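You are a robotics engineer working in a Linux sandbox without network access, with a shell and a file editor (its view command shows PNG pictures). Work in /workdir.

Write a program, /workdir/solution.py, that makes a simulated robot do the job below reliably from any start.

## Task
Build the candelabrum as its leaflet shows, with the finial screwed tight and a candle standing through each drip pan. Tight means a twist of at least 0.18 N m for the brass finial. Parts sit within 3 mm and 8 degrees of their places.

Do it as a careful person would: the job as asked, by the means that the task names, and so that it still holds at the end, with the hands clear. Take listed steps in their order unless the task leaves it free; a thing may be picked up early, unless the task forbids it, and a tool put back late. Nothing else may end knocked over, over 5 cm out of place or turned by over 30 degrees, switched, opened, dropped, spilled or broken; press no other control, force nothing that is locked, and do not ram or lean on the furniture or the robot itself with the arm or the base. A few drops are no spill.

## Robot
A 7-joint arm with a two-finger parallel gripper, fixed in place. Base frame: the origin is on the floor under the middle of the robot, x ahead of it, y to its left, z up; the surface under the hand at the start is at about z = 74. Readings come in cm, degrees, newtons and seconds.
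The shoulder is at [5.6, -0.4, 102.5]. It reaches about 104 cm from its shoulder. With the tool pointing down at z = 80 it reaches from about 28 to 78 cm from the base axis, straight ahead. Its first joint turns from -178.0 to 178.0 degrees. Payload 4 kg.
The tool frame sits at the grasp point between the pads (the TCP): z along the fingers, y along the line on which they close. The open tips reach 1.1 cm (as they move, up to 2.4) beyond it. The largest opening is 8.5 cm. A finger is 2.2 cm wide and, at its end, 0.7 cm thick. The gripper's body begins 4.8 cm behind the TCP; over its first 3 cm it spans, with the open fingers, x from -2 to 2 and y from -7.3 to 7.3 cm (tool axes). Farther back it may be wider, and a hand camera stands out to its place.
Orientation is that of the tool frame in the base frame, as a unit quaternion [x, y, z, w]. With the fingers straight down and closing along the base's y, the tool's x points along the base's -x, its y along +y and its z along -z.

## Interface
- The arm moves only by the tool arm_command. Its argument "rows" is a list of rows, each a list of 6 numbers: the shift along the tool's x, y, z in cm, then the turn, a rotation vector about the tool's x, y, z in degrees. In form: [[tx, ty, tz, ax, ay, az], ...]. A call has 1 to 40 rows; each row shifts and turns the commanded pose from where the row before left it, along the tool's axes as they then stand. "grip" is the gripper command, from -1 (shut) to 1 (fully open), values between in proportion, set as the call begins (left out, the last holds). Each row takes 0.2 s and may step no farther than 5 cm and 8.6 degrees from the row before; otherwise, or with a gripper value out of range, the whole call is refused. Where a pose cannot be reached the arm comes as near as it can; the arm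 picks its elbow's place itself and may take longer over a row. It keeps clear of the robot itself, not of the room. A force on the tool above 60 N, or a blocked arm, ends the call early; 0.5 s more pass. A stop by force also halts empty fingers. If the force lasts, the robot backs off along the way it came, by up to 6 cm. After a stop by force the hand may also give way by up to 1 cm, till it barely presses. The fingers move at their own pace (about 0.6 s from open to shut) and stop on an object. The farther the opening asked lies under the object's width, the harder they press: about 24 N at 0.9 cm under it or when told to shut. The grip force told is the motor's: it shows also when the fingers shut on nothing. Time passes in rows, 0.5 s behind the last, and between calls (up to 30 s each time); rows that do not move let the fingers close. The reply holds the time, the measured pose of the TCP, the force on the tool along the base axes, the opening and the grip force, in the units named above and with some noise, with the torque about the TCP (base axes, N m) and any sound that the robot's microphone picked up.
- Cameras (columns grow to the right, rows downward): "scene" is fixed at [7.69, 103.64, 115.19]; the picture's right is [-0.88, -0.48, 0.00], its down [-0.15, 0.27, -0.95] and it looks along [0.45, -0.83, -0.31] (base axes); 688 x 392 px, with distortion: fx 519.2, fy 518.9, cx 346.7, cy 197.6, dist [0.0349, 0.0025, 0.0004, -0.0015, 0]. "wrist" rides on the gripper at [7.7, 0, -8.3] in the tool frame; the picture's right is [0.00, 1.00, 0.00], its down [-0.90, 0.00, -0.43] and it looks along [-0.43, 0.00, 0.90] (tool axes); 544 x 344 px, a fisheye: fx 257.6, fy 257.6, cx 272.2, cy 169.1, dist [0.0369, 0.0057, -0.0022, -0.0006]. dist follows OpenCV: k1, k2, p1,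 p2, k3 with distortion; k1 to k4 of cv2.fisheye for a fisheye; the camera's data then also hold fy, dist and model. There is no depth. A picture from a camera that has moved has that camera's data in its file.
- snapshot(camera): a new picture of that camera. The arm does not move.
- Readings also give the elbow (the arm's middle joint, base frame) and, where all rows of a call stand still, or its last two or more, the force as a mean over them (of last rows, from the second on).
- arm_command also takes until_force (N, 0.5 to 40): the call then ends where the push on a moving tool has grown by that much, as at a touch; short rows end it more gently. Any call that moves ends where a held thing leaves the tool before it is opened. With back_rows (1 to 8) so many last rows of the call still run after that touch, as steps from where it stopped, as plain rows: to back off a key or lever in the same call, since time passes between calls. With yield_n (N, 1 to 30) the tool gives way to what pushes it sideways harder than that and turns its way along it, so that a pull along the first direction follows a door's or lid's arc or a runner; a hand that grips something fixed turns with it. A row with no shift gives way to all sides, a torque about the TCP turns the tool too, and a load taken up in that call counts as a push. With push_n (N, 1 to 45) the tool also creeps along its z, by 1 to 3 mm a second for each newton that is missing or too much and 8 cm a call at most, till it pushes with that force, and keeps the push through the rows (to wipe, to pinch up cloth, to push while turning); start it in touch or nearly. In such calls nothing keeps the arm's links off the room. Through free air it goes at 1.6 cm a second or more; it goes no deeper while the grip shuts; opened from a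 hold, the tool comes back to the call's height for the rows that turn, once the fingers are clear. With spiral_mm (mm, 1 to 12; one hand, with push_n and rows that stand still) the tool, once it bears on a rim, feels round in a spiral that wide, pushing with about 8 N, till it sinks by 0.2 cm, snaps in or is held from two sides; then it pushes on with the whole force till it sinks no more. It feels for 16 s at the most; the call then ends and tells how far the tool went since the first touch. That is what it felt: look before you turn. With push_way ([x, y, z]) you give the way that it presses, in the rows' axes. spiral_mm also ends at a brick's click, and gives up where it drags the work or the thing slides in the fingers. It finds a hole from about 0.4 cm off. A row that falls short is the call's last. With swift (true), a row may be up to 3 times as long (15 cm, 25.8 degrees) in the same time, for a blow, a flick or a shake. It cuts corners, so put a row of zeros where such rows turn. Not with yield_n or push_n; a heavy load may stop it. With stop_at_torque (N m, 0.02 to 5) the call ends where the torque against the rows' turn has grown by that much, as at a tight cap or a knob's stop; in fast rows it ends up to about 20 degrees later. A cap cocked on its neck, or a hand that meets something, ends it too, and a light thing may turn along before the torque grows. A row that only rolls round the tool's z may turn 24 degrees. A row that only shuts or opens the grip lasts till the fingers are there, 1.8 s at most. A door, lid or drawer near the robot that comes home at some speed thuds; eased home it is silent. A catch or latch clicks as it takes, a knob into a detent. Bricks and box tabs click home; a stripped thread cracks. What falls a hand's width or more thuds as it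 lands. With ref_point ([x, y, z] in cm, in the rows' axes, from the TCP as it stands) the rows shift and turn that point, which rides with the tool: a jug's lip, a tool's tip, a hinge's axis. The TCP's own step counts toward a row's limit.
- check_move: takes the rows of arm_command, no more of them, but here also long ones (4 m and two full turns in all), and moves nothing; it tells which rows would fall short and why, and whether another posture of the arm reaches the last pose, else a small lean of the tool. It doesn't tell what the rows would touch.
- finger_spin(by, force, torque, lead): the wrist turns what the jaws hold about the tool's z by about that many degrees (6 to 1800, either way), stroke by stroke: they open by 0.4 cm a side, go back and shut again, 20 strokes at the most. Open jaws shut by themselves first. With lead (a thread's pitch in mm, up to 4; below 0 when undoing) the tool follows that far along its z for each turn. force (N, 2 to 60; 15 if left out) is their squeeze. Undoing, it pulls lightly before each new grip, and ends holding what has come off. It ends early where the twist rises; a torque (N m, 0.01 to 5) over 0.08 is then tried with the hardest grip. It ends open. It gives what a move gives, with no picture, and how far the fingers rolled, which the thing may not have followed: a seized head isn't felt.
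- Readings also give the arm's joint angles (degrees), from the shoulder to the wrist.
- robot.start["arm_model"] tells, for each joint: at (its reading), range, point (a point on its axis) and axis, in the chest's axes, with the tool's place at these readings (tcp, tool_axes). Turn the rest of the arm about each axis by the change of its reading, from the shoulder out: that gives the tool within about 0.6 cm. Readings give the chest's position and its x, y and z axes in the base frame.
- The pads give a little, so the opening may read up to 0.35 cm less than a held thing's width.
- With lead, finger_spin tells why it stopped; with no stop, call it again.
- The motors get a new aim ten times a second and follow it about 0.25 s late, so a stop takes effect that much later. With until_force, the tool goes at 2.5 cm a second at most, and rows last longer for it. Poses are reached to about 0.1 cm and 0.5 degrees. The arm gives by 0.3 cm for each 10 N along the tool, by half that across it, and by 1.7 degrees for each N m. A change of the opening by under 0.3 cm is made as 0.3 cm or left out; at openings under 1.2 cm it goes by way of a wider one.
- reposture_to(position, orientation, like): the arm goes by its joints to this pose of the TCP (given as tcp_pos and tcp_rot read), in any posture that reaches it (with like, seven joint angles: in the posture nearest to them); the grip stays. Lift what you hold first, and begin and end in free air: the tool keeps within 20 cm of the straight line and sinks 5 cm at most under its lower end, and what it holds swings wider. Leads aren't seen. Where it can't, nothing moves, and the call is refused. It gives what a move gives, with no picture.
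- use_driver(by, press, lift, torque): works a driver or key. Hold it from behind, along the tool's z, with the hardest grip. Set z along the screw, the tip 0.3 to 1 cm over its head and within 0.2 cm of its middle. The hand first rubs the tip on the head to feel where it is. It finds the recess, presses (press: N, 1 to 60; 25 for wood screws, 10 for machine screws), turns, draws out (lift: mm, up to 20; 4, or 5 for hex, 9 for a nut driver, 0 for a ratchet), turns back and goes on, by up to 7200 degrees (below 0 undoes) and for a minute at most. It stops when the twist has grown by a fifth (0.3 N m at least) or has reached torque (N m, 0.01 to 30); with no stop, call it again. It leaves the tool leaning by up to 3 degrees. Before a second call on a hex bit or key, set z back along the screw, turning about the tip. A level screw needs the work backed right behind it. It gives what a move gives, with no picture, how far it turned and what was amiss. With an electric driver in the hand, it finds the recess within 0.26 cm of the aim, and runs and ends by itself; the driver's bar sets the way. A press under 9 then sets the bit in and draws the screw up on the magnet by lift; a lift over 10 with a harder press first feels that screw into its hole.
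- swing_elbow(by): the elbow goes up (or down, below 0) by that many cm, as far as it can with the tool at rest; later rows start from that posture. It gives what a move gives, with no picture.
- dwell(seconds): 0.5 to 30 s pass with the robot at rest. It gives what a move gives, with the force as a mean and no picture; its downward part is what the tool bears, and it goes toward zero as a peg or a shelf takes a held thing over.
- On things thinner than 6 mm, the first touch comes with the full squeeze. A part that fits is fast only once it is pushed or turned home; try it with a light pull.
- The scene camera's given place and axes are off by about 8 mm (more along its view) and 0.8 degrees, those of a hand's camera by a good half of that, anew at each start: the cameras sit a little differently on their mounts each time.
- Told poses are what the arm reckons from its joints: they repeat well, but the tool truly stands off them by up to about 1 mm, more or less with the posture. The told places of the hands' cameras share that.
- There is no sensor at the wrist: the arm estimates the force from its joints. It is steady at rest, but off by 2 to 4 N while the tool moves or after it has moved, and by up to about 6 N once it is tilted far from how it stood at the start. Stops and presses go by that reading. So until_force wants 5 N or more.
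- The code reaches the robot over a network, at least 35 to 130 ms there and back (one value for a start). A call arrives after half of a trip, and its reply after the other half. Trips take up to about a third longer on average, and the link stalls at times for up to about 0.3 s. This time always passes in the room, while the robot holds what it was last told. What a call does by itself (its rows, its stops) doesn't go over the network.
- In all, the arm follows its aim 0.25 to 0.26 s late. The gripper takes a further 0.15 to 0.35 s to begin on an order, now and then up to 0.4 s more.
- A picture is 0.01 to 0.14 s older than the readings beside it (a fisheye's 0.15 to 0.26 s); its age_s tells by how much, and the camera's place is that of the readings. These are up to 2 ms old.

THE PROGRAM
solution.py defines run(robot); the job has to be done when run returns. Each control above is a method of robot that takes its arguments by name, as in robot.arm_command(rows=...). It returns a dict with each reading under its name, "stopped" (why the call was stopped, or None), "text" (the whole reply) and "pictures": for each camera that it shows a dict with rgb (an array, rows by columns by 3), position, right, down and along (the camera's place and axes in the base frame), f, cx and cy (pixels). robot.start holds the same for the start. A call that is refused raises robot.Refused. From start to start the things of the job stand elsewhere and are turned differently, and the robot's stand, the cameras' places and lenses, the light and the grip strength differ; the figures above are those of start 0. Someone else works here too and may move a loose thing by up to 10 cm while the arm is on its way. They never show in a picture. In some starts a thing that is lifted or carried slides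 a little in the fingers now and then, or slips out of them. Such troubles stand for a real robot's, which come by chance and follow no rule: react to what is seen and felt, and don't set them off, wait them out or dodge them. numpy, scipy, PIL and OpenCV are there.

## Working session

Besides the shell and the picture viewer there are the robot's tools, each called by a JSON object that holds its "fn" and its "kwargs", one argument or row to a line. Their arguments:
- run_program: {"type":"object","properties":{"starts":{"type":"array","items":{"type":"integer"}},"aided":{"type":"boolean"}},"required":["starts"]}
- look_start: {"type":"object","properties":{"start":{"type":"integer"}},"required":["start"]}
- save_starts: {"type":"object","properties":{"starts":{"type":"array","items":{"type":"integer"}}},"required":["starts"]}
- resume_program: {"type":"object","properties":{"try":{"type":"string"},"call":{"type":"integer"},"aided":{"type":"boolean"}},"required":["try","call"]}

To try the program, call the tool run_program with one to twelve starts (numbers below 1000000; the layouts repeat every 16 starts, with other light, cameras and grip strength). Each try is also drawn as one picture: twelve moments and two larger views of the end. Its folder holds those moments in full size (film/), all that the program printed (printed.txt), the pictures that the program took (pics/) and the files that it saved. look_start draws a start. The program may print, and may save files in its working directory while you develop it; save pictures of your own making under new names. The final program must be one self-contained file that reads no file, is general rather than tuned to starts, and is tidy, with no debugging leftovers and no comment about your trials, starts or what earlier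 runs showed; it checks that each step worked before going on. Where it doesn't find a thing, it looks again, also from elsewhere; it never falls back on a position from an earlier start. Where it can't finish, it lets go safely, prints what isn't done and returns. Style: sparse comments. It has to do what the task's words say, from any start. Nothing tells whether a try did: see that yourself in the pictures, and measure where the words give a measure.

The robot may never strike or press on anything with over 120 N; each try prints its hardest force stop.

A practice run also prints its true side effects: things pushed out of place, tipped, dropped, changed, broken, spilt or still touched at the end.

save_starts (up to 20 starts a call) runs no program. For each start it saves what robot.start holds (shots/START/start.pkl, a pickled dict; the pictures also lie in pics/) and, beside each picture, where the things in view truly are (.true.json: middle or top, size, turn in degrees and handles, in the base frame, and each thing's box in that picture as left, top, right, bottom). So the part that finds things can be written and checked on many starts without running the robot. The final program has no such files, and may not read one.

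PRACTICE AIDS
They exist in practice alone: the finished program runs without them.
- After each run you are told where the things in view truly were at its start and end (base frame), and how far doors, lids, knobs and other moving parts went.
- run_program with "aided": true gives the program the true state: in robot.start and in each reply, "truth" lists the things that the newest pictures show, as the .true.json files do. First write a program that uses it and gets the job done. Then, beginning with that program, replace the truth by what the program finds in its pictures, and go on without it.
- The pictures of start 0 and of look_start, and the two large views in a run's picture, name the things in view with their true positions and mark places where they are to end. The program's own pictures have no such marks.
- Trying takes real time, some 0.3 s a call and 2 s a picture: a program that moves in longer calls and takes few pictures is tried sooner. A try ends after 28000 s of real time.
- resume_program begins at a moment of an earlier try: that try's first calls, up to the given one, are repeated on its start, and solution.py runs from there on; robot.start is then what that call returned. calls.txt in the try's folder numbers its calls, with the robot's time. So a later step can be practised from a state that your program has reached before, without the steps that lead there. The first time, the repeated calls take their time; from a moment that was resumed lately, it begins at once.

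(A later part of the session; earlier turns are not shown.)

{"fn": "run_program", "kwargs": {
  "starts": [64,65,66,67,68,69,70,71]
}}

```text
start 64: the program ran to its end; ended at 1337 s after 653 calls; force stops 0; side effects: none; picture: runs/027_start64/film.png
truly, at the start (base frame, cm): marble base middle [55.5, 16.6, 83.7], turned -90.0 degrees; blue glass stem middle [63.1, -18.8, 77.3], turned 125.0 degrees; brass arm hub middle [62.3, 2.8, 75.6], turned -15.0 degrees; blue glass crown middle [38.8, -17.3, 76.0], turned -26.0 degrees; brass candle arm middle [53.8, 30.6, 75.1], turned 133.0 degrees; glass drip pan middle [51.6, 0.1, 75.0], turned 146.0 degrees; short yellow candle middle [45.2, 40.7, 80.7], turned -80.0 degrees; brass candle arm middle [37.0, 51.6, 77.0], turned 159.0 degrees; glass drip pan middle [39.9, 19.1, 75.0], turned 4.0 degrees; short yellow candle middle [51.1, 41.8, 80.7], turned -80.0 degrees; brass candle arm middle [65.3, 57.5, 77.0], turned 53.0 degrees; glass drip pan middle [42.7, 10.0, 75.0], turned 31.0 degrees; short yellow candle middle [57.0, 42.8, 80.7], turned -80.0 degrees; brass candle arm middle [71.6, 39.0, 76.7], turned 104.0 degrees; glass drip pan middle [73.1, -16.1, 75.0], turned 117.0 degrees; short yellow candle middle [62.9, 43.9, 80.7], turned -80.0 degrees
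truly, at the end (base frame, cm): marble base middle [55.5, 16.6, 83.7], turned -90.0 degrees; blue glass stem middle [55.6, 16.6, 81.7], turned 165.0 degrees; brass arm hub middle [55.5, 16.6, 86.6], turned 1.0 degrees; blue glass crown middle [55.6, 16.6, 90.2], turned 62.0 degrees; brass candle arm middle [49.0, 16.5, 88.7], turned -179.0 degrees; glass drip pan middle [65.9, 16.8, 91.9], turned 130.0 degrees; short yellow candle middle [55.8, 6.2, 95.0], turned -122.0 degrees; brass candle arm middle [55.4, 23.1, 88.7], turned 91.0 degrees; glass drip pan middle [55.3, 26.8, 91.9], turned 33.0 degrees; short yellow candle middle [55.4, 27.0, 94.9], turned -94.0 degrees; brass candle arm middle [62.1, 16.8, 88.7], turned 1.0 degrees; glass drip pan middle [55.8, 6.3, 91.9], turned 13.0 degrees; short yellow candle middle [65.9, 16.9, 95.0], turned -127.0 degrees; brass candle arm middle [55.7, 10.1, 88.7], turned -89.0 degrees; glass drip pan middle [45.3, 16.4, 91.9], turned 162.0 degrees; short yellow candle middle [45.2, 16.4, 95.0], turned -49.0 degrees

start 65: the program ran to its end; ended at 1447 s after 721 calls; force stops 0; side effects: none; picture: runs/027_start65/film.png
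truly, at the start (base frame, cm): marble base middle [62.9, 4.6, 83.7], turned 174.0 degrees; blue glass stem middle [69.4, -8.5, 77.3], turned 25.0 degrees; brass arm hub middle [60.8, -9.4, 75.6], turned 89.0 degrees; blue glass crown middle [45.3, 14.2, 76.0], turned -169.0 degrees; brass candle arm middle [57.3, 18.1, 75.1], turned -13.0 degrees; glass drip pan middle [31.3, -28.0, 75.0], turned -106.0 degrees; short yellow candle middle [53.7, 30.8, 80.7], turned -92.0 degrees; brass candle arm middle [54.0, 41.2, 77.3], turned -6.0 degrees; glass drip pan middle [63.9, -26.9, 75.0], turned -8.0 degrees; short yellow candle middle [59.7, 30.6, 80.7], turned -92.0 degrees; brass candle arm middle [46.0, 30.0, 76.7], turned -118.0 degrees; glass drip pan middle [49.2, -25.5, 75.0], turned 127.0 degrees; short yellow candle middle [65.7, 30.4, 80.7], turned -92.0 degrees; brass candle arm middle [85.5, 43.6, 75.1], turned -124.0 degrees; glass drip pan middle [62.8, -18.5, 75.0], turned 171.0 degrees; short yellow candle middle [71.7, 30.2, 80.7], turned -92.0 degrees
truly, at the end (base frame, cm): marble base middle [63.0, 4.7, 83.7], turned 176.0 degrees; blue glass stem middle [63.0, 4.8, 81.7], turned 34.0 degrees; brass arm hub middle [63.1, 4.7, 86.6], turned 87.0 degrees; blue glass crown middle [63.1, 4.7, 90.2], turned -122.0 degrees; brass candle arm middle [63.4, 11.2, 88.7], turned 87.0 degrees; glass drip pan middle [52.8, 5.1, 91.9], turned -56.0 degrees; short yellow candle middle [62.6, -5.7, 95.0], turned -140.0 degrees; brass candle arm middle [62.8, -1.8, 88.7], turned -93.0 degrees; glass drip pan middle [62.6, -5.5, 91.9], turned 11.0 degrees; short yellow candle middle [52.7, 5.2, 95.0], turned -135.0 degrees; brass candle arm middle [69.6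, 4.4, 88.7], turned -3.0 degrees; glass drip pan middle [73.5, 4.3, 91.9], turned 152.0 degrees; short yellow candle middle [73.5, 4.3, 94.9], turned -122.0 degrees; brass candle arm middle [56.5, 5.0, 88.7], turned 177.0 degrees; glass drip pan middle [63.6, 15.0, 91.9], turned -166.0 degrees; short yellow candle middle [63.6, 15.1, 95.0], turned -126.0 degrees

start 66: the program ran to its end; ended at 1384 s after 691 calls; force stops 0; side effects: none; picture: runs/027_start66/film.png
truly, at the start (base frame, cm): marble base middle [64.5, 1.8, 83.7], turned -175.0 degrees; blue glass stem middle [51.1, 5.6, 77.3], turned 33.0 degrees; brass arm hub middle [38.3, -13.9, 75.6], turned -10.0 degrees; blue glass crown middle [48.9, -18.8, 76.0], turned 79.0 degrees; brass candle arm middle [27.4, 35.9, 75.4], turned 169.0 degrees; glass drip pan middle [63.0, -14.7, 75.0], turned -92.0 degrees; short yellow candle middle [36.3, 25.3, 80.7], turned -79.0 degrees; brass candle arm middle [41.1, 31.3, 77.5], turned 8.0 degrees; glass drip pan middle [40.9, 5.0, 75.0], turned 32.0 degrees; short yellow candle middle [42.2, 26.4, 80.7], turned -79.0 degrees; brass candle arm middle [48.7, 47.9, 76.7], turned 5.0 degrees; glass drip pan middle [70.2, -31.1, 75.0], turned 90.0 degrees; short yellow candle middle [48.1, 27.5, 80.7], turned -79.0 degrees; brass candle arm middle [74.1, 36.7, 76.7], turned 66.0 degrees; glass drip pan middle [32.1, -23.9, 75.0], turned 25.0 degrees; short yellow candle middle [54.0, 28.5, 80.7], turned -79.0 degrees
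truly, at the end (base frame, cm): marble base middle [64.5, 1.8, 83.7], turned -175.0 degrees; blue glass stem middle [64.6, 1.8, 81.7], turned -13.0 degrees; brass arm hub middle [64.5, 1.9, 86.6], turned 6.0 degrees; blue glass crown middle [64.5, 1.9, 90.2], turned 120.0 degrees; brass candle arm middle [58.0, 1.2, 88.7], turned -174.0 degrees; glass drip pan middle [63.3, 12.1, 91.9], turned -72.0 degrees; short yellow candle middle [63.3, 12.3, 94.9], turned -82.0 degrees; brass candle arm middle [63.8, 8.4, 88.7], turned 96.0 degrees; glass drip pan middle [74.7, 3.0, 91.9], turned 142.0 degrees; short yellow candle middle [74.9, 3.1, 95.0], turned -28.0 degrees; brass candle arm middle [65.2, -4.6, 88.7], turned -84.0 degrees; glass drip pan middle [65.6, -8.3, 91.9], turned 93.0 degrees; short yellow candle middle [65.7, -8.4, 95.0], turned -123.0 degrees; brass candle arm middle [71.0, 2.6, 88.7], turned 6.0 degrees; glass drip pan middle [54.3, 0.8, 91.9], turned 73.0 degrees; short yellow candle middle [54.2, 0.8, 95.0], turned -114.0 degrees

start 67: the program ran to its end; ended at 1303 s after 655 calls; force stops 0; side effects: none; picture: runs/027_start67/film.png
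truly, at the start (base frame, cm): marble base middle [63.9, 23.3, 83.7], turned -2.0 degrees; blue glass stem middle [49.9, 23.1, 77.3], turned -128.0 degrees; brass arm hub middle [64.3, 5.8, 75.6], turned -119.0 degrees; blue glass crown middle [53.3, -6.4, 76.0], turned -12.0 degrees; brass candle arm middle [37.2, 60.2, 77.0], turned 122.0 degrees; glass drip pan middle [50.6, 12.7, 75.0], turned 33.0 degrees; short yellow candle middle [36.1, 43.6, 80.7], turned -113.0 degrees; brass candle arm middle [40.7, 47.9, 77.5], turned 154.0 degrees; glass drip pan middle [55.2, -15.9, 75.0], turned -151.0 degrees; short yellow candle middle [41.6, 41.3, 80.7], turned -113.0 degrees; brass candle arm middle [79.4, 46.2, 75.1], turned -128.0 degrees; glass drip pan middle [66.8, -18.8, 75.0], turned 49.0 degrees; short yellow candle middle [47.1, 39.0, 80.7], turned -113.0 degrees; brass candle arm middle [56.4, 45.8, 77.5], turned -95.0 degrees; glass drip pan middle [41.6, 3.0, 75.0], turned 63.0 degrees; short yellow candle middle [52.7, 36.7, 80.7], turned -113.0 degrees
truly, at the end (base frame, cm): marble base middle [63.9, 23.3, 83.7], turned -2.0 degrees; blue glass stem middle [63.9, 23.4, 81.7], turned -173.0 degrees; brass arm hub middle [63.8, 23.3, 86.6], turned -4.0 degrees; blue glass crown middle [63.9, 23.3, 90.2], turned 60.0 degrees; brass candle arm middle [64.3, 29.8, 88.7], turned 86.0 degrees; glass drip pan middle [64.5, 33.7, 91.9], turned 69.0 degrees; short yellow candle middle [64.6, 33.7, 94.9], turned -139.0 degrees; brass candle arm middle [57.3, 23.8, 88.7], turned 176.0 degrees; glass drip pan middle [74.1, 22.7, 91.9], turned -25.0 degrees; short yellow candle middle [63.1, 13.0, 95.0], turned -180.0 degrees; brass candle arm middle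 [70.3, 22.9, 88.7], turned -4.0 degrees; glass drip pan middle [53.6, 24.1, 91.9], turned 102.0 degrees; short yellow candle middle [74.2, 22.6, 95.0], turned 112.0 degrees; brass candle arm middle [63.4, 16.8, 88.7], turned -94.0 degrees; glass drip pan middle [63.1, 13.1, 91.9], turned 114.0 degrees; short yellow candle middle [53.5, 24.1, 95.0], turned -108.0 degrees

start 68: the program ran to its end; ended at 1468 s after 702 calls; force stops 0; side effects: none; picture: runs/027_start68/film.png
truly, at the start (base frame, cm): marble base middle [41.7, 16.9, 83.7], turned -73.0 degrees; blue glass stem middle [64.7, -12.8, 77.3], turned 66.0 degrees; brass arm hub middle [53.8, -28.9, 75.6], turned 5.0 degrees; blue glass crown middle [62.4, 13.3, 76.0], turned -24.0 degrees; brass candle arm middle [36.8, 50.2, 76.6], turned -162.0 degrees; glass drip pan middle [28.0, -2.7, 75.0], turned -23.0 degrees; short yellow candle middle [39.4, 30.2, 80.7], turned -79.0 degrees; brass candle arm middle [57.9, 18.1, 75.1], turned 19.0 degrees; glass drip pan middle [57.1, 1.5, 75.0], turned 71.0 degrees; short yellow candle middle [45.3, 31.4, 80.7], turned -79.0 degrees; brass candle arm middle [31.8, 37.0, 75.4], turned -172.0 degrees; glass drip pan middle [50.5, -8.8, 75.0], turned 143.0 degrees; short yellow candle middle [51.2, 32.6, 80.7], turned -79.0 degrees; brass candle arm middle [53.4, 41.4, 77.5], turned -155.0 degrees; glass drip pan middle [63.9, -28.4, 75.0], turned -106.0 degrees; short yellow candle middle [57.1, 33.8, 80.7], turned -79.0 degrees
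truly, at the end (base frame, cm): marble base middle [41.7, 16.9, 83.7], turned -73.0 degrees; blue glass stem middle [41.8, 16.9, 81.7], turned 90.0 degrees; brass arm hub middle [41.7, 16.9, 86.6], turned 106.0 degrees; blue glass crown middle [41.7, 16.9, 90.2], turned -15.0 degrees; brass candle arm middle [43.6, 10.6, 88.7], turned -74.0 degrees; glass drip pan middle [31.7, 14.0, 91.9], turned -18.0 degrees; short yellow candle middle [51.7, 19.9, 94.9], turned -76.0 degrees; brass candle arm middle [39.9, 23.1, 88.7], turned 106.0 degrees; glass drip pan middle [38.8, 26.7, 91.9], turned 129.0 degrees; short yellow candle middle [44.7, 6.9, 95.0], turned -132.0 degrees; brass candle arm middle [35.5, 15.0, 88.7], turned -164.0 degrees; glass drip pan middle [44.6, 7.0, 91.9], turned 160.0 degrees; short yellow candle middle [31.7, 14.0, 95.0], turned -57.0 degrees; brass candle arm middle [48.0, 18.7, 88.7], turned 16.0 degrees; glass drip pan middle [51.7, 19.8, 91.9], turned -59.0 degrees; short yellow candle middle [38.8, 26.9, 95.0], turned -50.0 degrees

start 69: the program ran to its end; ended at 2125 s after 1497 calls; force stops 0; side effects: none; picture: runs/027_start69/film.png
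truly, at the start (base frame, cm): marble base middle [65.4, -23.6, 83.7], turned 168.0 degrees; blue glass stem middle [34.7, -35.7, 77.3], turned 56.0 degrees; brass arm hub middle [28.4, -62.3, 75.6], turned -71.0 degrees; blue glass crown middle [49.6, -50.8, 76.0], turned 36.0 degrees; brass candle arm middle [43.6, 11.8, 75.1], turned -68.0 degrees; glass drip pan middle [69.9, -61.4, 75.0], turned 19.0 degrees; short yellow candle middle [49.8, -5.3, 80.7], turned -99.0 degrees; brass candle arm middle [53.4, -15.0, 75.1], turned 100.0 degrees; glass drip pan middle [53.7, -60.7, 75.0], turned 49.0 degrees; short yellow candle middle [55.7, -6.3, 80.7], turned -99.0 degrees; brass candle arm middle [39.9, -5.8, 75.1], turned -56.0 degrees; glass drip pan middle [57.8, -38.8, 75.0], turned -113.0 degrees; short yellow candle middle [61.6, -7.3, 80.7], turned -99.0 degrees; brass candle arm middle [69.4, -0.6, 77.5], turned 53.0 degrees; glass drip pan middle [68.3, -37.3, 75.0], turned -44.0 degrees; short yellow candle middle [67.6, -8.2, 80.7], turned -99.0 degrees
truly, at the end (base frame, cm): marble base middle [65.4, -23.6, 83.7], turned 168.0 degrees; blue glass stem middle [34.7, -35.7, 77.3], turned 56.0 degrees; brass arm hub middle [28.4, -62.3, 75.6], turned -71.0 degrees; blue glass crown middle [49.6, -50.8, 76.0], turned 36.0 degrees; brass candle arm middle [43.6, 11.8, 75.1], turned -68.0 degrees; glass drip pan middle [69.9, -61.4, 75.0], turned 19.0 degrees; short yellow candle middle [49.8, -5.3, 80.7], turned -99.0 degrees; brass candle arm middle [53.4, -15.0, 75.1], turned 100.0 degrees; glass drip pan middle [53.7, -60.7, 75.0], turned 49.0 degrees; short yellow candle middle [55.7, -6.3, 80.7], turned -99.0 degrees; brass candle arm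 middle [39.9, -5.8, 75.1], turned -56.0 degrees; glass drip pan middle [57.8, -38.8, 75.0], turned -113.0 degrees; short yellow candle middle [61.6, -7.3, 80.7], turned -99.0 degrees; brass candle arm middle [69.4, -0.6, 77.5], turned 53.0 degrees; glass drip pan middle [68.3, -37.3, 75.0], turned -44.0 degrees; short yellow candle middle [67.6, -8.2, 80.7], turned -99.0 degrees
Not finished, as the marble base was not found. Not in place: 1 stem, 1 crown, 4 candle, 1 hub, 4 drip pan, 4 arm, 1 finial. Finial tight: False.

start 70: the program ran to its end; ended at 1435 s after 740 calls; force stops 0; side effects: none; picture: runs/027_start70/film.png
truly, at the start (base frame, cm): marble base middle [15.2, -50.1, 83.7], turned -91.0 degrees; blue glass stem middle [-1.4, -37.0, 77.3], turned -169.0 degrees; brass arm hub middle [15.2, -38.4, 75.6], turned 166.0 degrees; blue glass crown middle [3.1, -46.2, 76.0], turned -8.0 degrees; brass candle arm middle [25.4, -40.9, 75.1], turned -56.0 degrees; glass drip pan middle [0.8, -55.2, 75.0], turned -62.0 degrees; short yellow candle middle [43.4, -37.2, 80.7], turned -178.0 degrees; brass candle arm middle [31.0, -57.9, 75.1], turned -28.0 degrees; glass drip pan middle [-14.3, -32.9, 75.0], turned 7.0 degrees; short yellow candle middle [43.7, -43.2, 80.7], turned -178.0 degrees; brass candle arm middle [54.1, -40.9, 77.5], turned 146.0 degrees; glass drip pan middle [-14.7, -48.9, 75.0], turned 111.0 degrees; short yellow candle middle [43.9, -49.2, 80.7], turned -178.0 degrees; brass candle arm middle [53.3, -58.1, 77.3], turned 58.0 degrees; glass drip pan middle [-16.1, -65.0, 75.0], turned 39.0 degrees; short yellow candle middle [44.1, -55.2, 80.7], turned -178.0 degrees
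truly, at the end (base frame, cm): marble base middle [15.2, -50.1, 83.7], turned -91.0 degrees; blue glass stem middle [15.1, -50.1, 81.7], turned -142.0 degrees; brass arm hub middle [15.2, -50.0, 86.6], turned 180.0 degrees; blue glass crown middle [15.2, -50.0, 90.2], turned -31.0 degrees; brass candle arm middle [15.2, -43.5, 88.7], turned 90.0 degrees; glass drip pan middle [4.9, -49.9, 91.9], turned -75.0 degrees; short yellow candle middle [15.1, -60.4, 95.0], turned 164.0 degrees; brass candle arm middle [15.2, -56.5, 88.7], turned -90.0 degrees; glass drip pan middle [15.3, -39.8, 91.9], turned 46.0 degrees; short yellow candle middle [4.9, -50.0, 95.0], turned 152.0 degrees; brass candle arm middle [8.7, -50.0, 88.7], turned 180.0 degrees; glass drip pan middle [15.1, -60.3, 91.9], turned 119.0 degrees; short yellow candle middle [15.3, -39.6, 94.9], turned 121.0 degrees; brass candle arm middle [21.7, -50.1, 88.7], turned 0.0 degrees; glass drip pan middle [25.6, -50.1, 91.9], turned 125.0 degrees; short yellow candle middle [25.5, -50.1, 95.0], turned -158.0 degrees

start 71: the program ran to its end; ended at 1658 s after 734 calls; force stops 0; side effects: none; picture: runs/027_start71/film.png
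truly, at the start (base frame, cm): marble base middle [49.0, 42.5, 83.7], turned -135.0 degrees; blue glass stem middle [56.8, 27.8, 77.3], turned -132.0 degrees; brass arm hub middle [59.8, 9.8, 75.6], turned -14.0 degrees; blue glass crown middle [62.8, 38.0, 76.0], turned -46.0 degrees; brass candle arm middle [4.9, 58.9, 76.7], turned -63.0 degrees; glass drip pan middle [84.6, 27.3, 75.0], turned -175.0 degrees; short yellow candle middle [22.5, 54.4, 80.7], turned -31.0 degrees; brass candle arm middle [15.4, 65.7, 78.5], turned -31.0 degrees; glass drip pan middle [69.3, 32.1, 75.0], turned 34.0 degrees; short yellow candle middle [25.6, 59.5, 80.7], turned -31.0 degrees; brass candle arm middle [38.8, 52.1, 75.1], turned 108.0 degrees; glass drip pan middle [83.7, 48.9, 75.0], turned 169.0 degrees; short yellow candle middle [28.7, 64.7, 80.7], turned -31.0 degrees; brass candle arm middle [28.5, 41.2, 75.1], turned -6.0 degrees; glass drip pan middle [57.8, 52.1, 75.0], turned 160.0 degrees; short yellow candle middle [31.8, 69.8, 80.7], turned -31.0 degrees
truly, at the end (base frame, cm): marble base middle [49.0, 42.5, 83.7], turned -135.0 degrees; blue glass stem middle [49.0, 42.4, 81.7], turned -169.0 degrees; brass arm hub middle [49.1, 42.5, 86.6], turned -44.0 degrees; blue glass crown middle [49.1, 42.5, 90.2], turned -22.0 degrees; brass candle arm middle [44.4, 47.0, 88.7], turned 136.0 degrees; glass drip pan middle [56.2, 49.9, 91.9], turned -128.0 degrees; short yellow candle middle [56.6, 35.3, 95.0], turned -90.0 degrees; brass candle arm middle [53.6, 47.2, 88.7], turned 46.0 degrees; glass drip pan middle [56.5, 35.3, 91.9], turned 28.0 degrees; short yellow candle middle [41.9, 35.0, 95.0], turned -45.0 degrees; brass candle arm middle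 [53.8, 38.0, 88.7], turned -44.0 degrees; glass drip pan middle [42.0, 35.1, 91.9], turned -92.0 degrees; short yellow candle middle [41.7, 49.8, 95.0], turned -45.0 degrees; brass candle arm middle [44.5, 37.8, 88.7], turned -134.0 degrees; glass drip pan middle [41.7, 49.6, 91.9], turned -137.0 degrees; short yellow candle middle [56.3, 49.9, 94.9], turned -62.0 degrees
```

```bash
cd /workdir; ls runs/027_start69 | head; ls runs/027_start69/pics | wc -l; ls runs/027_start69/pics | head -30; head -30 runs/027_start69/calls.txt; cat src/t26.py; cat src/show.py
```

```text
calls.txt
film
film.png
pics
printed.txt
solution.py
748
000_scene.json
000_scene.png
000_wrist.json
000_wrist.png
005_wrist.json
005_wrist.png
008_wrist.json
008_wrist.png
012_wrist.json
012_wrist.png
015_wrist.json
015_wrist.png
019_wrist.json
019_wrist.png
022_wrist.json
022_wrist.png
026_wrist.json
026_wrist.png
029_wrist.json
029_wrist.png
033_wrist.json
033_wrist.png
036_wrist.json
036_wrist.png
043_wrist.json
043_wrist.png
046_wrist.json
046_wrist.png
057_wrist.json
057_wrist.png
1 3.9 s reposture_to
2 7.7 s reposture_to
3 8.8 s dwell
4 8.8 s snapshot
5 10.8 s reposture_to
6 11.8 s dwell
7 11.9 s snapshot
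8 14.3 s reposture_to
9 15.3 s dwell
10 15.4 s snapshot
11 17.6 s reposture_to
12 18.6 s dwell
13 18.7 s snapshot
14 20.9 s reposture_to
15 22.0 s dwell
16 22.0 s snapshot
17 23.9 s reposture_to
18 24.9 s dwell
19 25.0 s snapshot
20 26.7 s reposture_to
21 27.7 s dwell
22 27.8 s snapshot
23 29.5 s reposture_to
24 30.5 s dwell
25 30.6 s snapshot
26 32.4 s reposture_to
27 33.5 s dwell
28 33.5 s snapshot
29 35.2 s reposture_to
30 36.3 s dwell
import sys,glob,re,time; sys.path.insert(0,'/workdir/src'); args=sys.argv[1:]; sys.argv=['x']
from show import *
exec(args[0]); gain=np.array(eval(args[1]))
for run in args[2:]:
    d='/workdir/runs/'+run
    st=sorted(int(re.findall(r'state_(\d+)',f)[0]) for f in glob.glob(d+'/state_*.pkl'))
    ref,_=undump(f'{d}/state_{st[0]}.pkl'); job,_=undump(f'{d}/state_{st[0]}.pkl')
    job.things,job.base,job.hand.wood=[],Thing(BASE),None; job.disorders=(TIDY,); job.backdrop=np.zeros((0,3)); job.hand.lens.error=np.eye(4); job.hand.lens.masks.clear()
    def gv(n):
        v=getview(run,n)[0]; v.lens=job.hand.lens; v.rgb=np.uint8(np.clip(v.rgb*gain,0,255)); v.wood=v.wood_tint() if job.hand.wood is None else job.hand.wood; return v
    job.sweep=lambda o:[gv(n) for n in range(1,11)]; job.views_of=lambda p:[gv(n) for n in range(11,14)]
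    try: job.survey(0)
    except Trouble as t: print(run,t); continue
    far=[t.kind.name for t in job.things if min([np.linalg.norm(t.centre-u.centre) for u in ref.things if u.kind is t.kind],default=9)>0.7]
    q=lambda k:min([t.quality for t in job.things if t.kind is k],default=0)
    print(run,'lack',[(k.name,job.lacking(k)) for k in KIT if job.lacking(k)],'far',far,'rack %.2f'%q(RACK),'clutter',(job.bench.heights>0).sum(),(ref.bench.heights>0).sum(),flush=True)
import sys,importlib.util,numpy as np,cv2
sys.path.insert(0,'/workdir/src')
from mont import mont
src=open('/workdir/src/lib.py').read()+open('/workdir/src/hooks.py').read()
exec(compile(src,'lib','exec'))
exec(open('/workdir/src/dev.py').read().split('np.set_printoptions(precision=2,suppress=True,linewidth=160)')[1])
def getview(run,n):
    v,th,truth=undump(f'/workdir/runs/{run}/view_{n:03d}.pkl'); things=[Thing(k,p) for k,p in th]
    load=v.load; v.load=None
    return v,things,truth
if __name__=='__main__':
    scale=float(sys.argv[1]); cols=int(sys.argv[2]); ims=[]; labels=[]
    for a in sys.argv[3:]:
        run,ns=a.split(':')
        for n in map(int,ns.split(',')):
            v,things,_=getview(run,n); ims.append(overlay(v,things,scale) if things else cv2.resize(v.rgb[:,:,::-1],None,fx=scale,fy=scale)); labels.append(f'{run}:{n}')
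    mont(ims,cols,'/workdir/v/a.png',labels)
```

View /workdir/runs/027_start69/film.png

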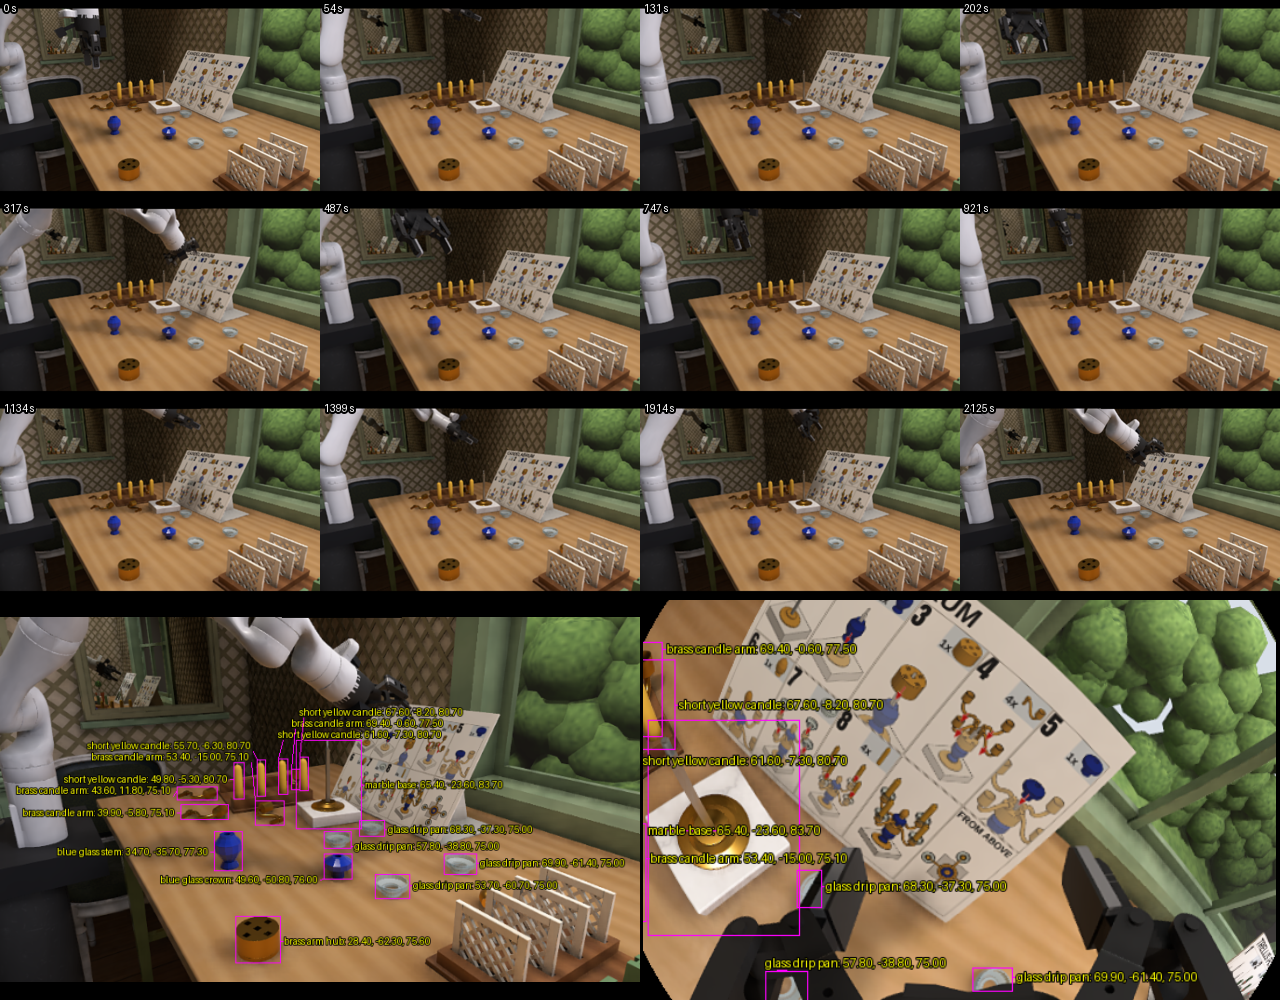

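```bash
cd /workdir; cat src/p35_find.py
```

```text
# ---------------------------------------------------------------- finding parts

class Bench:
    """The table top as the views show it: its outline, its bare places and whatever stands on it besides the parts."""

    def __init__(self, views, middle):
        steps = np.arange(-80, 80.5, 1.0)
        self.cells = np.stack(np.meshgrid(middle[0] + steps, middle[1] + steps, [TABLE], indexing='ij'), -1)[:, :, 0]
        self.views = views
        wood, seen, _ = self.votes(self.cells, [])
        solid = ndimage.binary_opening(wood > 0.6 * seen + 0.1, iterations=3)
        labels, count = ndimage.label(solid)
        if not count:
            raise Trouble('no table in view')
        top = labels == np.argmax(np.bincount(labels[solid]))
        self.outline = cv2.boxPoints(cv2.minAreaRect(np.float32(self.cells[top][:, :2])))
        self.clutter, self.explained = np.zeros((0, 3)), []

    @classmethod
    def unknown(cls):
        bench = cls.__new__(cls)
        bench.clutter = np.array([[0.0, 0.0, 0.0]])
        return bench

    def inside(self, points, margin=0.0):
        corner, sides = self.outline[1], self.outline[[0, 2]] - self.outline[1]
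        along = (points[..., :2] - corner) @ unit(sides).T
        return ((along > margin) & (along < np.linalg.norm(sides, axis=1) - margin)).all(-1)

    def votes(self, points, things):
        """In how many views there is bare table behind each point, in how many it shows at all, and in how many paper."""
        total = np.zeros(points.shape[:-1] + (3,), np.float32)
        for view in self.views:
            seen = ~view.cover([None], 5) & ~view.cover(things, 3)
            pixels = view.project(points)
            steep = unit(points - view.eye)[..., 2] < -0.3
            wood, paper = (cv2.blur(view.material(name), (3, 3)) for name in ('wood', 'marble'))
            layers = np.dstack([wood, np.ones_like(wood), np.minimum(2 * paper, 1 - wood)]) * seen[..., None]
            total += sample(layers, pixels) * (view.lens.covers(pixels) & steep)[..., None]
        return np.moveaxis(total, -1, 0)

    def survey_clutter(self, things):
        """Takes for clutter whatever neither these things nor those given before explain."""
        self.explained += [Thing(member.kind, member.pose) for thing in things for member in thing.group]
        wood, seen, paper = self.votes(self.cells, self.explained)
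        taken = (wood < np.maximum(0.6 * (seen - paper), 0.5)) & (seen > 0.9) & self.inside(self.cells, 2)
        taken = ndimage.binary_fill_holes(ndimage.binary_closing(ndimage.binary_opening(taken), np.ones((5, 5))))
        levels = np.arange(0, 29.0)
        wood, seen, _ = self.votes(self.cells[taken][:, None] + levels[:, None] * UP, [])
        filled = ndimage.uniform_filter1d(wood, 3, axis=1) < np.maximum(0.4 * seen, 0.8)
        carved = np.zeros(taken.shape)
        carved[taken] = np.cumprod(filled | (levels < 3), axis=1).sum(1)
        self.heights = ndimage.maximum_filter(carved, 7) * taken
        labels, count = ndimage.label(taken)
        for area in (labels == k + 1 for k in range(count)):
            self.heights[area] = np.minimum(self.heights[area], np.percentile(carved[area], 75) + 1)
            if area.sum() > 300 and np.median(carved[area]) > 20:
                self.heights[area] = np.minimum(self.heights[area], self.leaning_board(self.cells[area]))
        layers = self.heights[..., None] > levels
        i, j, k = np.nonzero(layers & ~ndimage.binary_erosion(layers, border_value=0))
        self.clutter = self.cells[i, j] + (k[:, None] + 1) * UP

    def leaning_board(self, cells):
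        """The heights over a footprint if the views agree that a printed board leans back from its near edge."""
        ahead = unit(cells.mean(0) * [1, 1, 0])
        best = (0.0, np.full(len(cells), np.inf))
        ways = [heading(bearing(ahead) + a) for a in np.arange(-60, 60.5, 1)]
        back = max(ways, key=lambda way: (cells @ way < np.percentile(cells @ way, 1) + 1.5).sum())
        foot = np.percentile(cells @ back, 1) - 0.5
        middle = np.median(cells[cells @ back < foot + 2.5], axis=0)
        middle += back * (foot - middle @ back)
        across, up = (grid.reshape(-1, 1) for grid in np.meshgrid(np.arange(-14, 14, 0.7), np.arange(2, 16, 0.7)))
        greys = []
        for view in self.views:
            light = cv2.GaussianBlur(view.tints()[2], (0, 0), 2.0)
            greys.append(np.where(view.cover([None], 8), np.nan, light - cv2.GaussianBlur(light, (0, 0), 10)).astype(np.float32))
        for lean, offset in itertools.product(np.arange(0, 50, 3), np.arange(-1.5, 1.1, 0.5)):
            slope = back * np.sin(np.radians(lean)) + UP * np.cos(np.radians(lean))
            points = middle + offset * back + across * np.cross(UP, back) + up * slope
            pixels = [view.project(points) for view in self.views]
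            shades = np.array([np.where(view.lens.covers(at), sample(grey, at), np.nan)
                               for view, grey, at in zip(self.views, greys, pixels)])
            counts, shades = np.isfinite(shades).sum(0), np.nan_to_num(shades)
            match = (shades.sum(0) ** 2 - (shades ** 2).sum(0)).sum() / (((counts - 1) * (shades ** 2).sum(0)).sum() + 1)
            if match > max(best[0], 0.7):
                best = (match, (cells @ back - foot - offset + 1.5) / np.tan(np.radians(max(lean - 3, 1))))
        return best[1]


class Evidence:
    """How much places in space look like a material over several views, leaving out what known things explain."""

    def __init__(self, views, material, known):
        alike = {'brass': ('brass', 'wax'), 'wax': ('brass', 'wax'), 'blue': ('blue',)}.get(material, (material, 'marble'))
        bases = [thing for thing in known if thing.kind is BASE]
        members = [member for thing in known for member in thing.group] + [Thing(COLUMN, base.pose) for base in bases]
        masked = [member for member in members if member.kind.material in alike]
        self.views, self.maps = views, []
        for view in views:
            seen = (~view.cover([None], 5) & ~view.cover(masked, 2)).astype(np.float32)
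            likeness = view.material(material)
            if material == 'blue':
                likeness = np.where(view.cover(bases, 2), ramp(likeness, 0.75, 1), likeness)
            sharp = cv2.dilate(likeness * seen, cv2.getStructuringElement(cv2.MORPH_CROSS, (3, 3)))
            soft = np.exp(-cv2.distanceTransform(np.uint8(sharp < 0.6), cv2.DIST_L2, 3) / 7) * seen
            self.maps.append(cv2.GaussianBlur(np.dstack([sharp * seen, seen, np.maximum(soft, sharp * seen)]), (0, 0), 0.8))

    def best_views(self, point, count):
        merit = []
        for view, both in zip(self.views, self.maps):
            pixels = view.project(point + np.vstack([np.eye(3), -np.eye(3)]) * 2)
            merit.append((sample(both, pixels)[:, 1] * view.lens.covers(pixels)).mean() / np.linalg.norm(point - view.eye) ** 2)
        return [k for k in np.argsort(merit)[::-1][:count] if merit[k] > 0.15 * max(merit)]

    def __call__(self, points, chosen=None, soft=False):
        total = np.zeros(points.shape[:-1] + (3,), np.float32)
        for k in range(len(self.views)) if chosen is None else chosen:
            pixels = self.views[k].project(points)
            total += sample(self.maps[k], pixels) * self.views[k].lens.covers(pixels)[..., None]
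        return (total[..., 2 * soft] + 0.08) / (total[..., 1] + 0.25)

    def peaks(self, bench, middle, reach, heights, blur):
        steps = np.arange(-reach, reach + 0.5, 1.0)
        grid = np.stack(np.meshgrid(middle[0] + steps, middle[1] + steps, TABLE + np.array(heights), indexing='ij'), -1)
        values = ndimage.gaussian_filter(self(grid) ** 2, (blur, blur, min(blur, 0.7)), mode='nearest')
        top = (values == ndimage.maximum_filter(values, (5, 5, 9))) & (values > 0.12)
        top &= (np.linalg.norm(grid[..., :2] - middle[:2], axis=-1) <= reach) & bench.inside(grid, -2)
        return grid[top][np.argsort(-values[top])]


TIDY, FALLEN, PERCHED = range(3)
SLOT = TABLE + 1.2


def attitudes(kind, disorder):
    """The ways in which a part may be turned."""
    if kind is ARM:
        resting = [(turn(z=yaw) @ turn(x=roll))[:3, :3] for roll in (0, 84, -84) for yaw in range(0, 360, 6)]
        return np.r_[resting, Rotation.random(3000, random_state=0).as_matrix()]
    tilts = range(0, 181, 15) if disorder == PERCHED else kind.rests if disorder or kind is FINIAL else [0]
    upright = np.arange(0, 360 / kind.fold, 7.5) if kind.fold and kind is not HUB else [0]
    return np.array([(turn(z=yaw) @ turn(y=tilt))[:3, :3] for tilt in tilts
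                     for yaw in (upright if tilt in (0, 180) else np.arange(0, 360, 15))])


def guesses(kind, evidence, anchor, disorder):
    """Poses near the anchor whose points look most like the part's material."""
    rng = np.random.default_rng(0)
    chosen = evidence.best_views(anchor, 5)
    probes, hull = kind.probes - kind.anchor, kind.hull - kind.anchor
    free = kind is ARM or disorder == PERCHED
    floor = SLOT if kind is CANDLE and not disorder else TABLE

    def judge(axes, places, count, soft):
        resting = floor - (axes[:, 2] @ hull.T).min(1)
        places[:, 2] = np.clip(places[:, 2], resting, resting + (30 if disorder == PERCHED else 2.0 * free))
        return evidence(places[:, None] + probes[:count] @ axes.transpose(0, 2, 1), chosen, soft).mean(1)

    axes = attitudes(kind, disorder)
    places = np.tile(anchor, (len(axes), 1))
    order = np.argsort(-judge(axes, places, 24, True))[:80 if free else 24]
    axes, places = axes[order], places[order]
    for size in (1.0, 0.8, 0.6, 0.5, 0.4, 0.3, 0.2, 0.15):
        tries = 160 // len(axes) + 14
        spins = rng.normal(size=(len(axes), tries, 3)) * size * np.radians([12, 12, 12] if free else [0, 0, 8])
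        steps = rng.normal(size=(len(axes), tries, 3)) * size * (1.5 if kind in FIXTURES else 0.6)
        spins[:, 0] = steps[:, 0] = 0
        new_axes = Rotation.from_rotvec(spins.reshape(-1, 3)).as_matrix() @ np.repeat(axes, tries, 0)
        new_places = np.repeat(places, tries, 0) + steps.reshape(-1, 3)
        scores = judge(new_axes, new_places, 32 if size > 0.5 else 64, size > 0.35).reshape(-1, tries)
        best = scores.argmax(1) + tries * np.arange(len(axes))
        best = best[np.argsort(-scores.ravel()[best])[:max(len(best) * 3 // 4, min(len(best), 6))]]
        axes, places, scores = new_axes[best], new_places[best], scores.ravel()[best]
    kept = []
    for frame, place, score in zip(axes, places, scores):
        guess = pose(place - frame @ kind.anchor, frame)
        if score > max(0.3, 0.8 * scores[0]) and all(unlike(kind, guess, other) for other in kept):
            kept.append(guess)
    if kind is RACK:
        kept = [spun(guess, (0, 0, yaw), apply(guess, kind.anchor)) for guess in kept[:1] for yaw in (0, 90, 180, 270)]
    elif disorder and kind is not ARM:
        kept = kept[:2] + [spun(guess, 180 * guess[:3, 1], apply(guess, kind.anchor)) for guess in kept[:2]]
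    return kept[:4], [evidence.views[k] for k in chosen]


def unlike(kind, A, B):
    return angle_between(A[:3, 2], B[:3, 2]) > 20 or kind is ARM and gap(A, B)[1] > 20


def loosen(thing, slack=1.0):
    """Sets a part down as it must be resting, and gives it the leeway that is left."""
    kind = thing.kind
    if not kind.fold and 20 < thing.tilt < 160:
        thing.pose = pose(thing.pose[:3, 3], axes_from(thing.pose[:3, 2], -UP))
    if kind is CANDLE and thing.tilt < 15 and thing.bottom < SLOT + 0.6:
        thing.put(raised(thing.pose, SLOT - thing.pose[2, 3]))
        return thing.allow([slack, slack, 0.05, 1.5, 1.5, 1])
    axes = settled(kind, thing.pose)[:3, :3]
    askew = angle_between(axes[2], thing.pose[2, :3]) if kind is ARM else angle_between(axes[:, 2], thing.pose[:3, 2])
    if kind not in FIXTURES and (askew > (4 if kind is ARM else 8) or thing.bottom > TABLE + 0.4):
        return thing.allow(np.repeat([slack, 10 * slack], 3))
    level = abs(axes[2, 2]) > 0.99
    if level or kind is ARM:
        thing.put(pose(thing.centre - axes @ kind.anchor, axes))
    thing.put(raised(thing.pose, TABLE - thing.bottom))
    tipping = 0.1 if level else 1.0 if kind is ARM else 4.0
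    return thing.allow([slack, slack, 0.015 if level else 0.04, tipping, tipping, 10 * slack])


def turn_hub(hub, views):
    """Turns a hub about its axis till its sockets lie on the darkest spots."""
    yaws = np.arange(-45, 45, 3)
    spots = np.array([[heading(yaw + a) * SOCKET + 3.2 * UP for a in (0, 90, 180, 270)] for yaw in yaws])
    points = apply(hub.pose, spots.reshape(-1, 3))
    light = np.zeros(len(points))
    for view in views:
        pixels = view.project(points)
        seen = view.lens.covers(pixels) & ~view.hidden(points + 0.1 * hub.pose[:3, 2], [hub])
        if seen.sum() > 20:
            shade = sample(view.tints()[2], pixels)
            light += np.where(seen, shade - np.median(shade[seen]), 0)
    light = light.reshape(-1, 4).sum(1)
    if light.min() < light[yaws == 0][0] - 1.0:
        hub.pose = hub.pose @ turn(z=yaws[np.argmin(light)])


def refit(thing, views, others, slack=0.5, reaches=(6, 4, 2.5, 2)):
    """Fits a loose part to the views anew and tells how well it matches."""
    fit([loosen(thing, slack)], views, others, reaches)
    if thing.kind is HUB:
        turn_hub(thing, views)
        fit([loosen(thing, slack)], views, others, (2.5, 2))
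    thing.quality = quality(thing)
    return thing.quality


def quality(thing):
    """How well a fitted part matches the pictures in outline and in colour, from 0 to 1."""
    if not thing.matches:
        return 0.0
    contrast = np.concatenate([edges.contrast[edges.rim] for edges in thing.matches])
    colour = float(ramp(np.clip(contrast, 0, 0.5).sum() / (len(contrast) + 5), 0.0, 0.25)) ** 0.5
    # Glare can turn the hub's flat top white.
    return agreement(thing.matches) * max(colour, 0.65 * (thing.kind is HUB))


def overlaps(thing, others):
    return any(other.kind not in FIXTURES and np.linalg.norm(other.centre - thing.centre) < 1.8
               for owner in others for other in owner.group)


def find(like, views, known, bench, middle, reach, count=1, disorder=TIDY):
    """The best matches for a part like the given one within reach of a place, the best first."""
    kind = like.kind
    evidence = Evidence(views, kind.material, known)
    heights = {BASE: [2.5], RACK: [1.0], PAN: [1.2], CANDLE: [1, 2] if disorder else [6, 7, 8, 9]}.get(kind, range(1, 8))
    blur = {BASE: 4.0, RACK: 6.0, PAN: 1.6, HUB: 1.5}.get(kind, 0.8)
    found = []
    for anchor in evidence.peaks(bench, middle, reach, range(1, 26) if disorder == PERCHED else heights, blur)[:2 * count + 3]:
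        poses, near = guesses(kind, evidence, anchor, disorder)
        if like.riders:
            poses = [min((place @ turn(z=a) for a in range(0, 360, 90)), key=lambda T: gap(T, like.pose)[1]) for place in poses]
        things = []
        for nudge in [0 * UP, *circle(0, 0, 0, 1.5, 6 * (kind in FIXTURES))]:
            for place in poses:
                things.append(like.copy(pose(nudge) @ place))
                refit(things[-1], near, known, 1.0, (9, 6, 4, 2.5) if kind in FIXTURES else (4, 2.5))
            if not 0.2 < max((thing.quality for thing in things), default=0) < 0.6:
                break
        found += sorted(things, key=lambda thing: -thing.quality)[:1]
    kept = []
    for thing in sorted(found, key=lambda thing: -thing.quality):
        if kind in FIXTURES or not overlaps(thing, [*known, *kept]):
            kept.append(thing)
    return kept


def calibrate(lens, base, views, others):
    """Corrects the hand camera's told place by how the base looks from several sides."""
    start, results = base.pose, []
    for depth in (0, -1.5, 1.5):
        lens.error = shift(z=depth)
        base.put(start)
        results.append((fit([loosen(base)], views, others, (12, 9, 6, 4, 2.5, 2), lens)[0], lens.error, base.pose))
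    match, lens.error, place = max(results, key=lambda result: result[0])
    base.put(place)
    lens.masks.clear()
    return match
```

```bash
cd /workdir; cat src/p7_stock.py; cat runs/027_start69/pics/005_wrist.json
```

```text
# ---------------------------------------------------------------- keeping track of the parts

KIT = {BASE: 1, RACK: 1, STEM: 1, CROWN: 1, CANDLE: 4, HUB: 1, PAN: 4, ARM: 4, FINIAL: 1}
GOOD, FAIR, POOR = 0.5, 0.45, 0.33


class Stock(Workplace):
    """Knows where every part is, and notices when one is no longer there."""

    disorders, backdrop = (TIDY,), np.zeros((0, 3))

    def lacking(self, kind):
        if kind is BASE:
            return int(self.base.quality < POOR)
        return KIT[kind] - sum(thing.kind is kind for thing in [*self.members(), self.held] if thing)

    def complete(self):
        return not any(self.lacking(kind) for kind in KIT)

    def others(self, thing):
        return [other for other in self.things if other is not thing]

    def forget(self, thing):
        thing.quality = 0.0
        if thing is not self.base:
            self.things = self.others(thing)

    def check(self, views):
        """Forgets the things that do not show where they were, and returns those places."""
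        leads = []
        for thing in list(self.things):
            near = [view for view in views if view.shows(thing) and np.linalg.norm(view.eye - thing.centre) < 45]
            near = sorted(near, key=lambda view: np.linalg.norm(view.eye - thing.centre))[:4]
            twin, thorough = thing.copy(thing.pose), len(near) > 2
            # One partial view can mislead about a large thing, so it may only confirm its place.
            movable = thorough or thing.kind not in FIXTURES
            if refit(twin, near, self.others(thing), 0.3, (3, 2)) < GOOD and movable:
                refit(twin, near, self.others(thing), 0.3, (7, 4, 2.5, 2))
            if not any(len(edges.local) > 0.5 * edges.whole for edges in twin.matches):
                continue
            if twin.quality < (FAIR if thorough and thing is self.base else POOR):
                self.forget(thing)
                leads.append(thing.centre)
            elif twin.quality > GOOD and movable and (thorough or np.linalg.norm(twin.centre - thing.centre) > 0.3):
                thing.put(twin.pose)
        return leads

    def watch(self):
        view = self.look()
        leads = self.check([view])
        if leads:
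            raise Trouble('something is no longer where it was', leads)
        return view

    def plausible(self, thing):
        """Whether a match rests on the table or on a known thing, and not amid what stood there from the first."""
        own = skin_of([thing])
        support = min(abs(thing.bottom - TABLE), cKDTree(skin_of(self.members())).query(own)[0].min())
        amid = np.linalg.norm((self.backdrop - thing.centre)[:, :2], axis=1).min(initial=9) < 1
        on_its_wick = thing.kind is CANDLE and thing.tilt > 150
        return support < 0.8 and thing.bottom > TABLE - 0.8 and not amid and not on_its_wick

    def discover(self, kind, views, middle, reach, disorders):
        """Adds what the views show of the lacking parts of a kind; returns the places of doubtful matches."""
        like = self.base if kind is BASE else Thing(kind)
        while self.lacking(kind):
            found = [thing for disorder in disorders
                     for thing in find(like, views, self.others(like), self.bench, middle, reach, self.lacking(kind), disorder)
                     if self.plausible(thing)]
            found.sort(key=lambda thing: -thing.quality)
            if not found or found[0].quality < GOOD:
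                return [thing.centre for thing in found[:self.lacking(kind)] if thing.quality > 0.2]
            if kind is BASE:
                self.base.put(found[0].pose)
                self.base.quality = found[0].quality
                self.things = [self.base, *self.others(self.base)]
            for thing in found:
                if self.lacking(kind) and thing.quality >= GOOD and (kind is RACK or not overlaps(thing, self.things)):
                    self.things.append(thing)
        return []

    def review(self, views, middle, reach):
        """Brings what is known up to date with the views; returns the places that want a closer look."""
        before = self.check(views)
        known = [thing for thing in self.things if thing.quality]
        searches = [(kind, (TIDY,) if kind in FIXTURES else self.disorders) for kind in KIT]
        searches += [(kind, (PERCHED,)) for kind in KIT if kind not in FIXTURES and FALLEN in self.disorders]
        leads = [place for kind, disorders in searches for place in self.discover(kind, views, middle, reach, disorders)]
        self.bench.survey_clutter([thing for thing in self.things if thing not in known])
        return before + leads

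    def survey(self, offset):
        views = self.sweep(offset)
        if self.hand.wood is None:
            self.hand.wood = np.median([view.wood for view in views], axis=0)
        for view in views:
            view.wood = self.hand.wood
        self.bench = Bench(views, self.middle)
        self.bench.survey_clutter(self.things)
        if not self.things:
            views = views + self.meet_base(views)
            self.bench.survey_clutter(self.things)
        return self.review(views, self.middle, 75)

    def meet_base(self, views):
        """Finds the base and, by close views of it, the camera's true place."""
        for guess in find(self.base, views, [], self.bench, self.middle, 50)[:2]:
            close = self.views_of(guess.centre + 4 * UP)
            for base in find(self.base, close, [], self.bench, guess.centre, 16)[:1]:
                calibrate(self.hand.lens, base, close, [])
                seen = [view for view in views if refit(base.copy(base.pose), [view], [], 0.3, (3, 2)) > POOR]
                if calibrate(self.hand.lens, base, close + seen, []) > 0.62:
                    self.base, self.things, base.quality = base, [base], quality(base)
                    return close
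        self.hand.lens.error = np.eye(4)
        raise Trouble('the marble base was not found')

    def take_stock(self, leads=(), sweeps=2):
        """Looks till every part is accounted for: first at the given places, then all over the bench."""
        leads = list(leads)
        for sweep in range(sweeps + 1):
            visited = []
            while leads and len(visited) < 6 and not self.complete():
                place = leads.pop(0)
                if all(np.linalg.norm((place - other)[:2]) > 6 for other in visited):
                    visited.append(place)
                    leads += self.review(self.views_of(place), place, 30)
            if self.complete() or sweep == sweeps:
                break
            leads = self.survey(13 * sweep)
        if self.complete() and FALLEN not in self.disorders:
            self.backdrop = self.bench.cells[ndimage.binary_erosion(self.bench.heights > 0, iterations=3)]
        self.disorders = (TIDY, FALLEN)

    def free_spots(self, planner, near, count=3):
        """Bare places on the table within easy reach."""
        cells = self.bench.cells[::2, ::2].reshape(-1, 3)
        out = np.linalg.norm((cells - self.arm.shoulder)[:, :2], axis=1)
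        cells = cells[(out > 36) & (out < 68) & self.bench.inside(cells, 8)]
        room = cKDTree(planner.space.points[:, :2]).query(cells[:, :2])[0]
        room = np.minimum(room, np.linalg.norm((cells - self.base.centre)[:, :2], axis=1) - 14)
        merit = np.minimum(room, 13) - np.linalg.norm(cells - near, axis=1) / 12 - 2 * ~self.bench.inside(cells, 14)
        merit -= np.abs(np.linalg.norm((cells - self.arm.shoulder)[:, :2], axis=1) - 55) / 8
        spots = []
        for k in np.argsort(-merit):
            if len(spots) < count and room[k] > 4 and all(np.linalg.norm(cells[k] - spot) > 10 for spot in spots):
                spots.append(cells[k])
        return spots
{"position": [9.02, -45.25, 115.87], "right": [-0.9981, -0.0626, 0.0015], "down": [-0.0612, 0.9809, 0.185], "along": [-0.0131, 0.1845, -0.9828], "f": 257.6, "cx": 272.2, "cy": 169.1, "fy": 257.6, "dist": [0.0369, 0.0057, -0.0022, -0.0006], "model": "fisheye", "age_s": 0.252}
```

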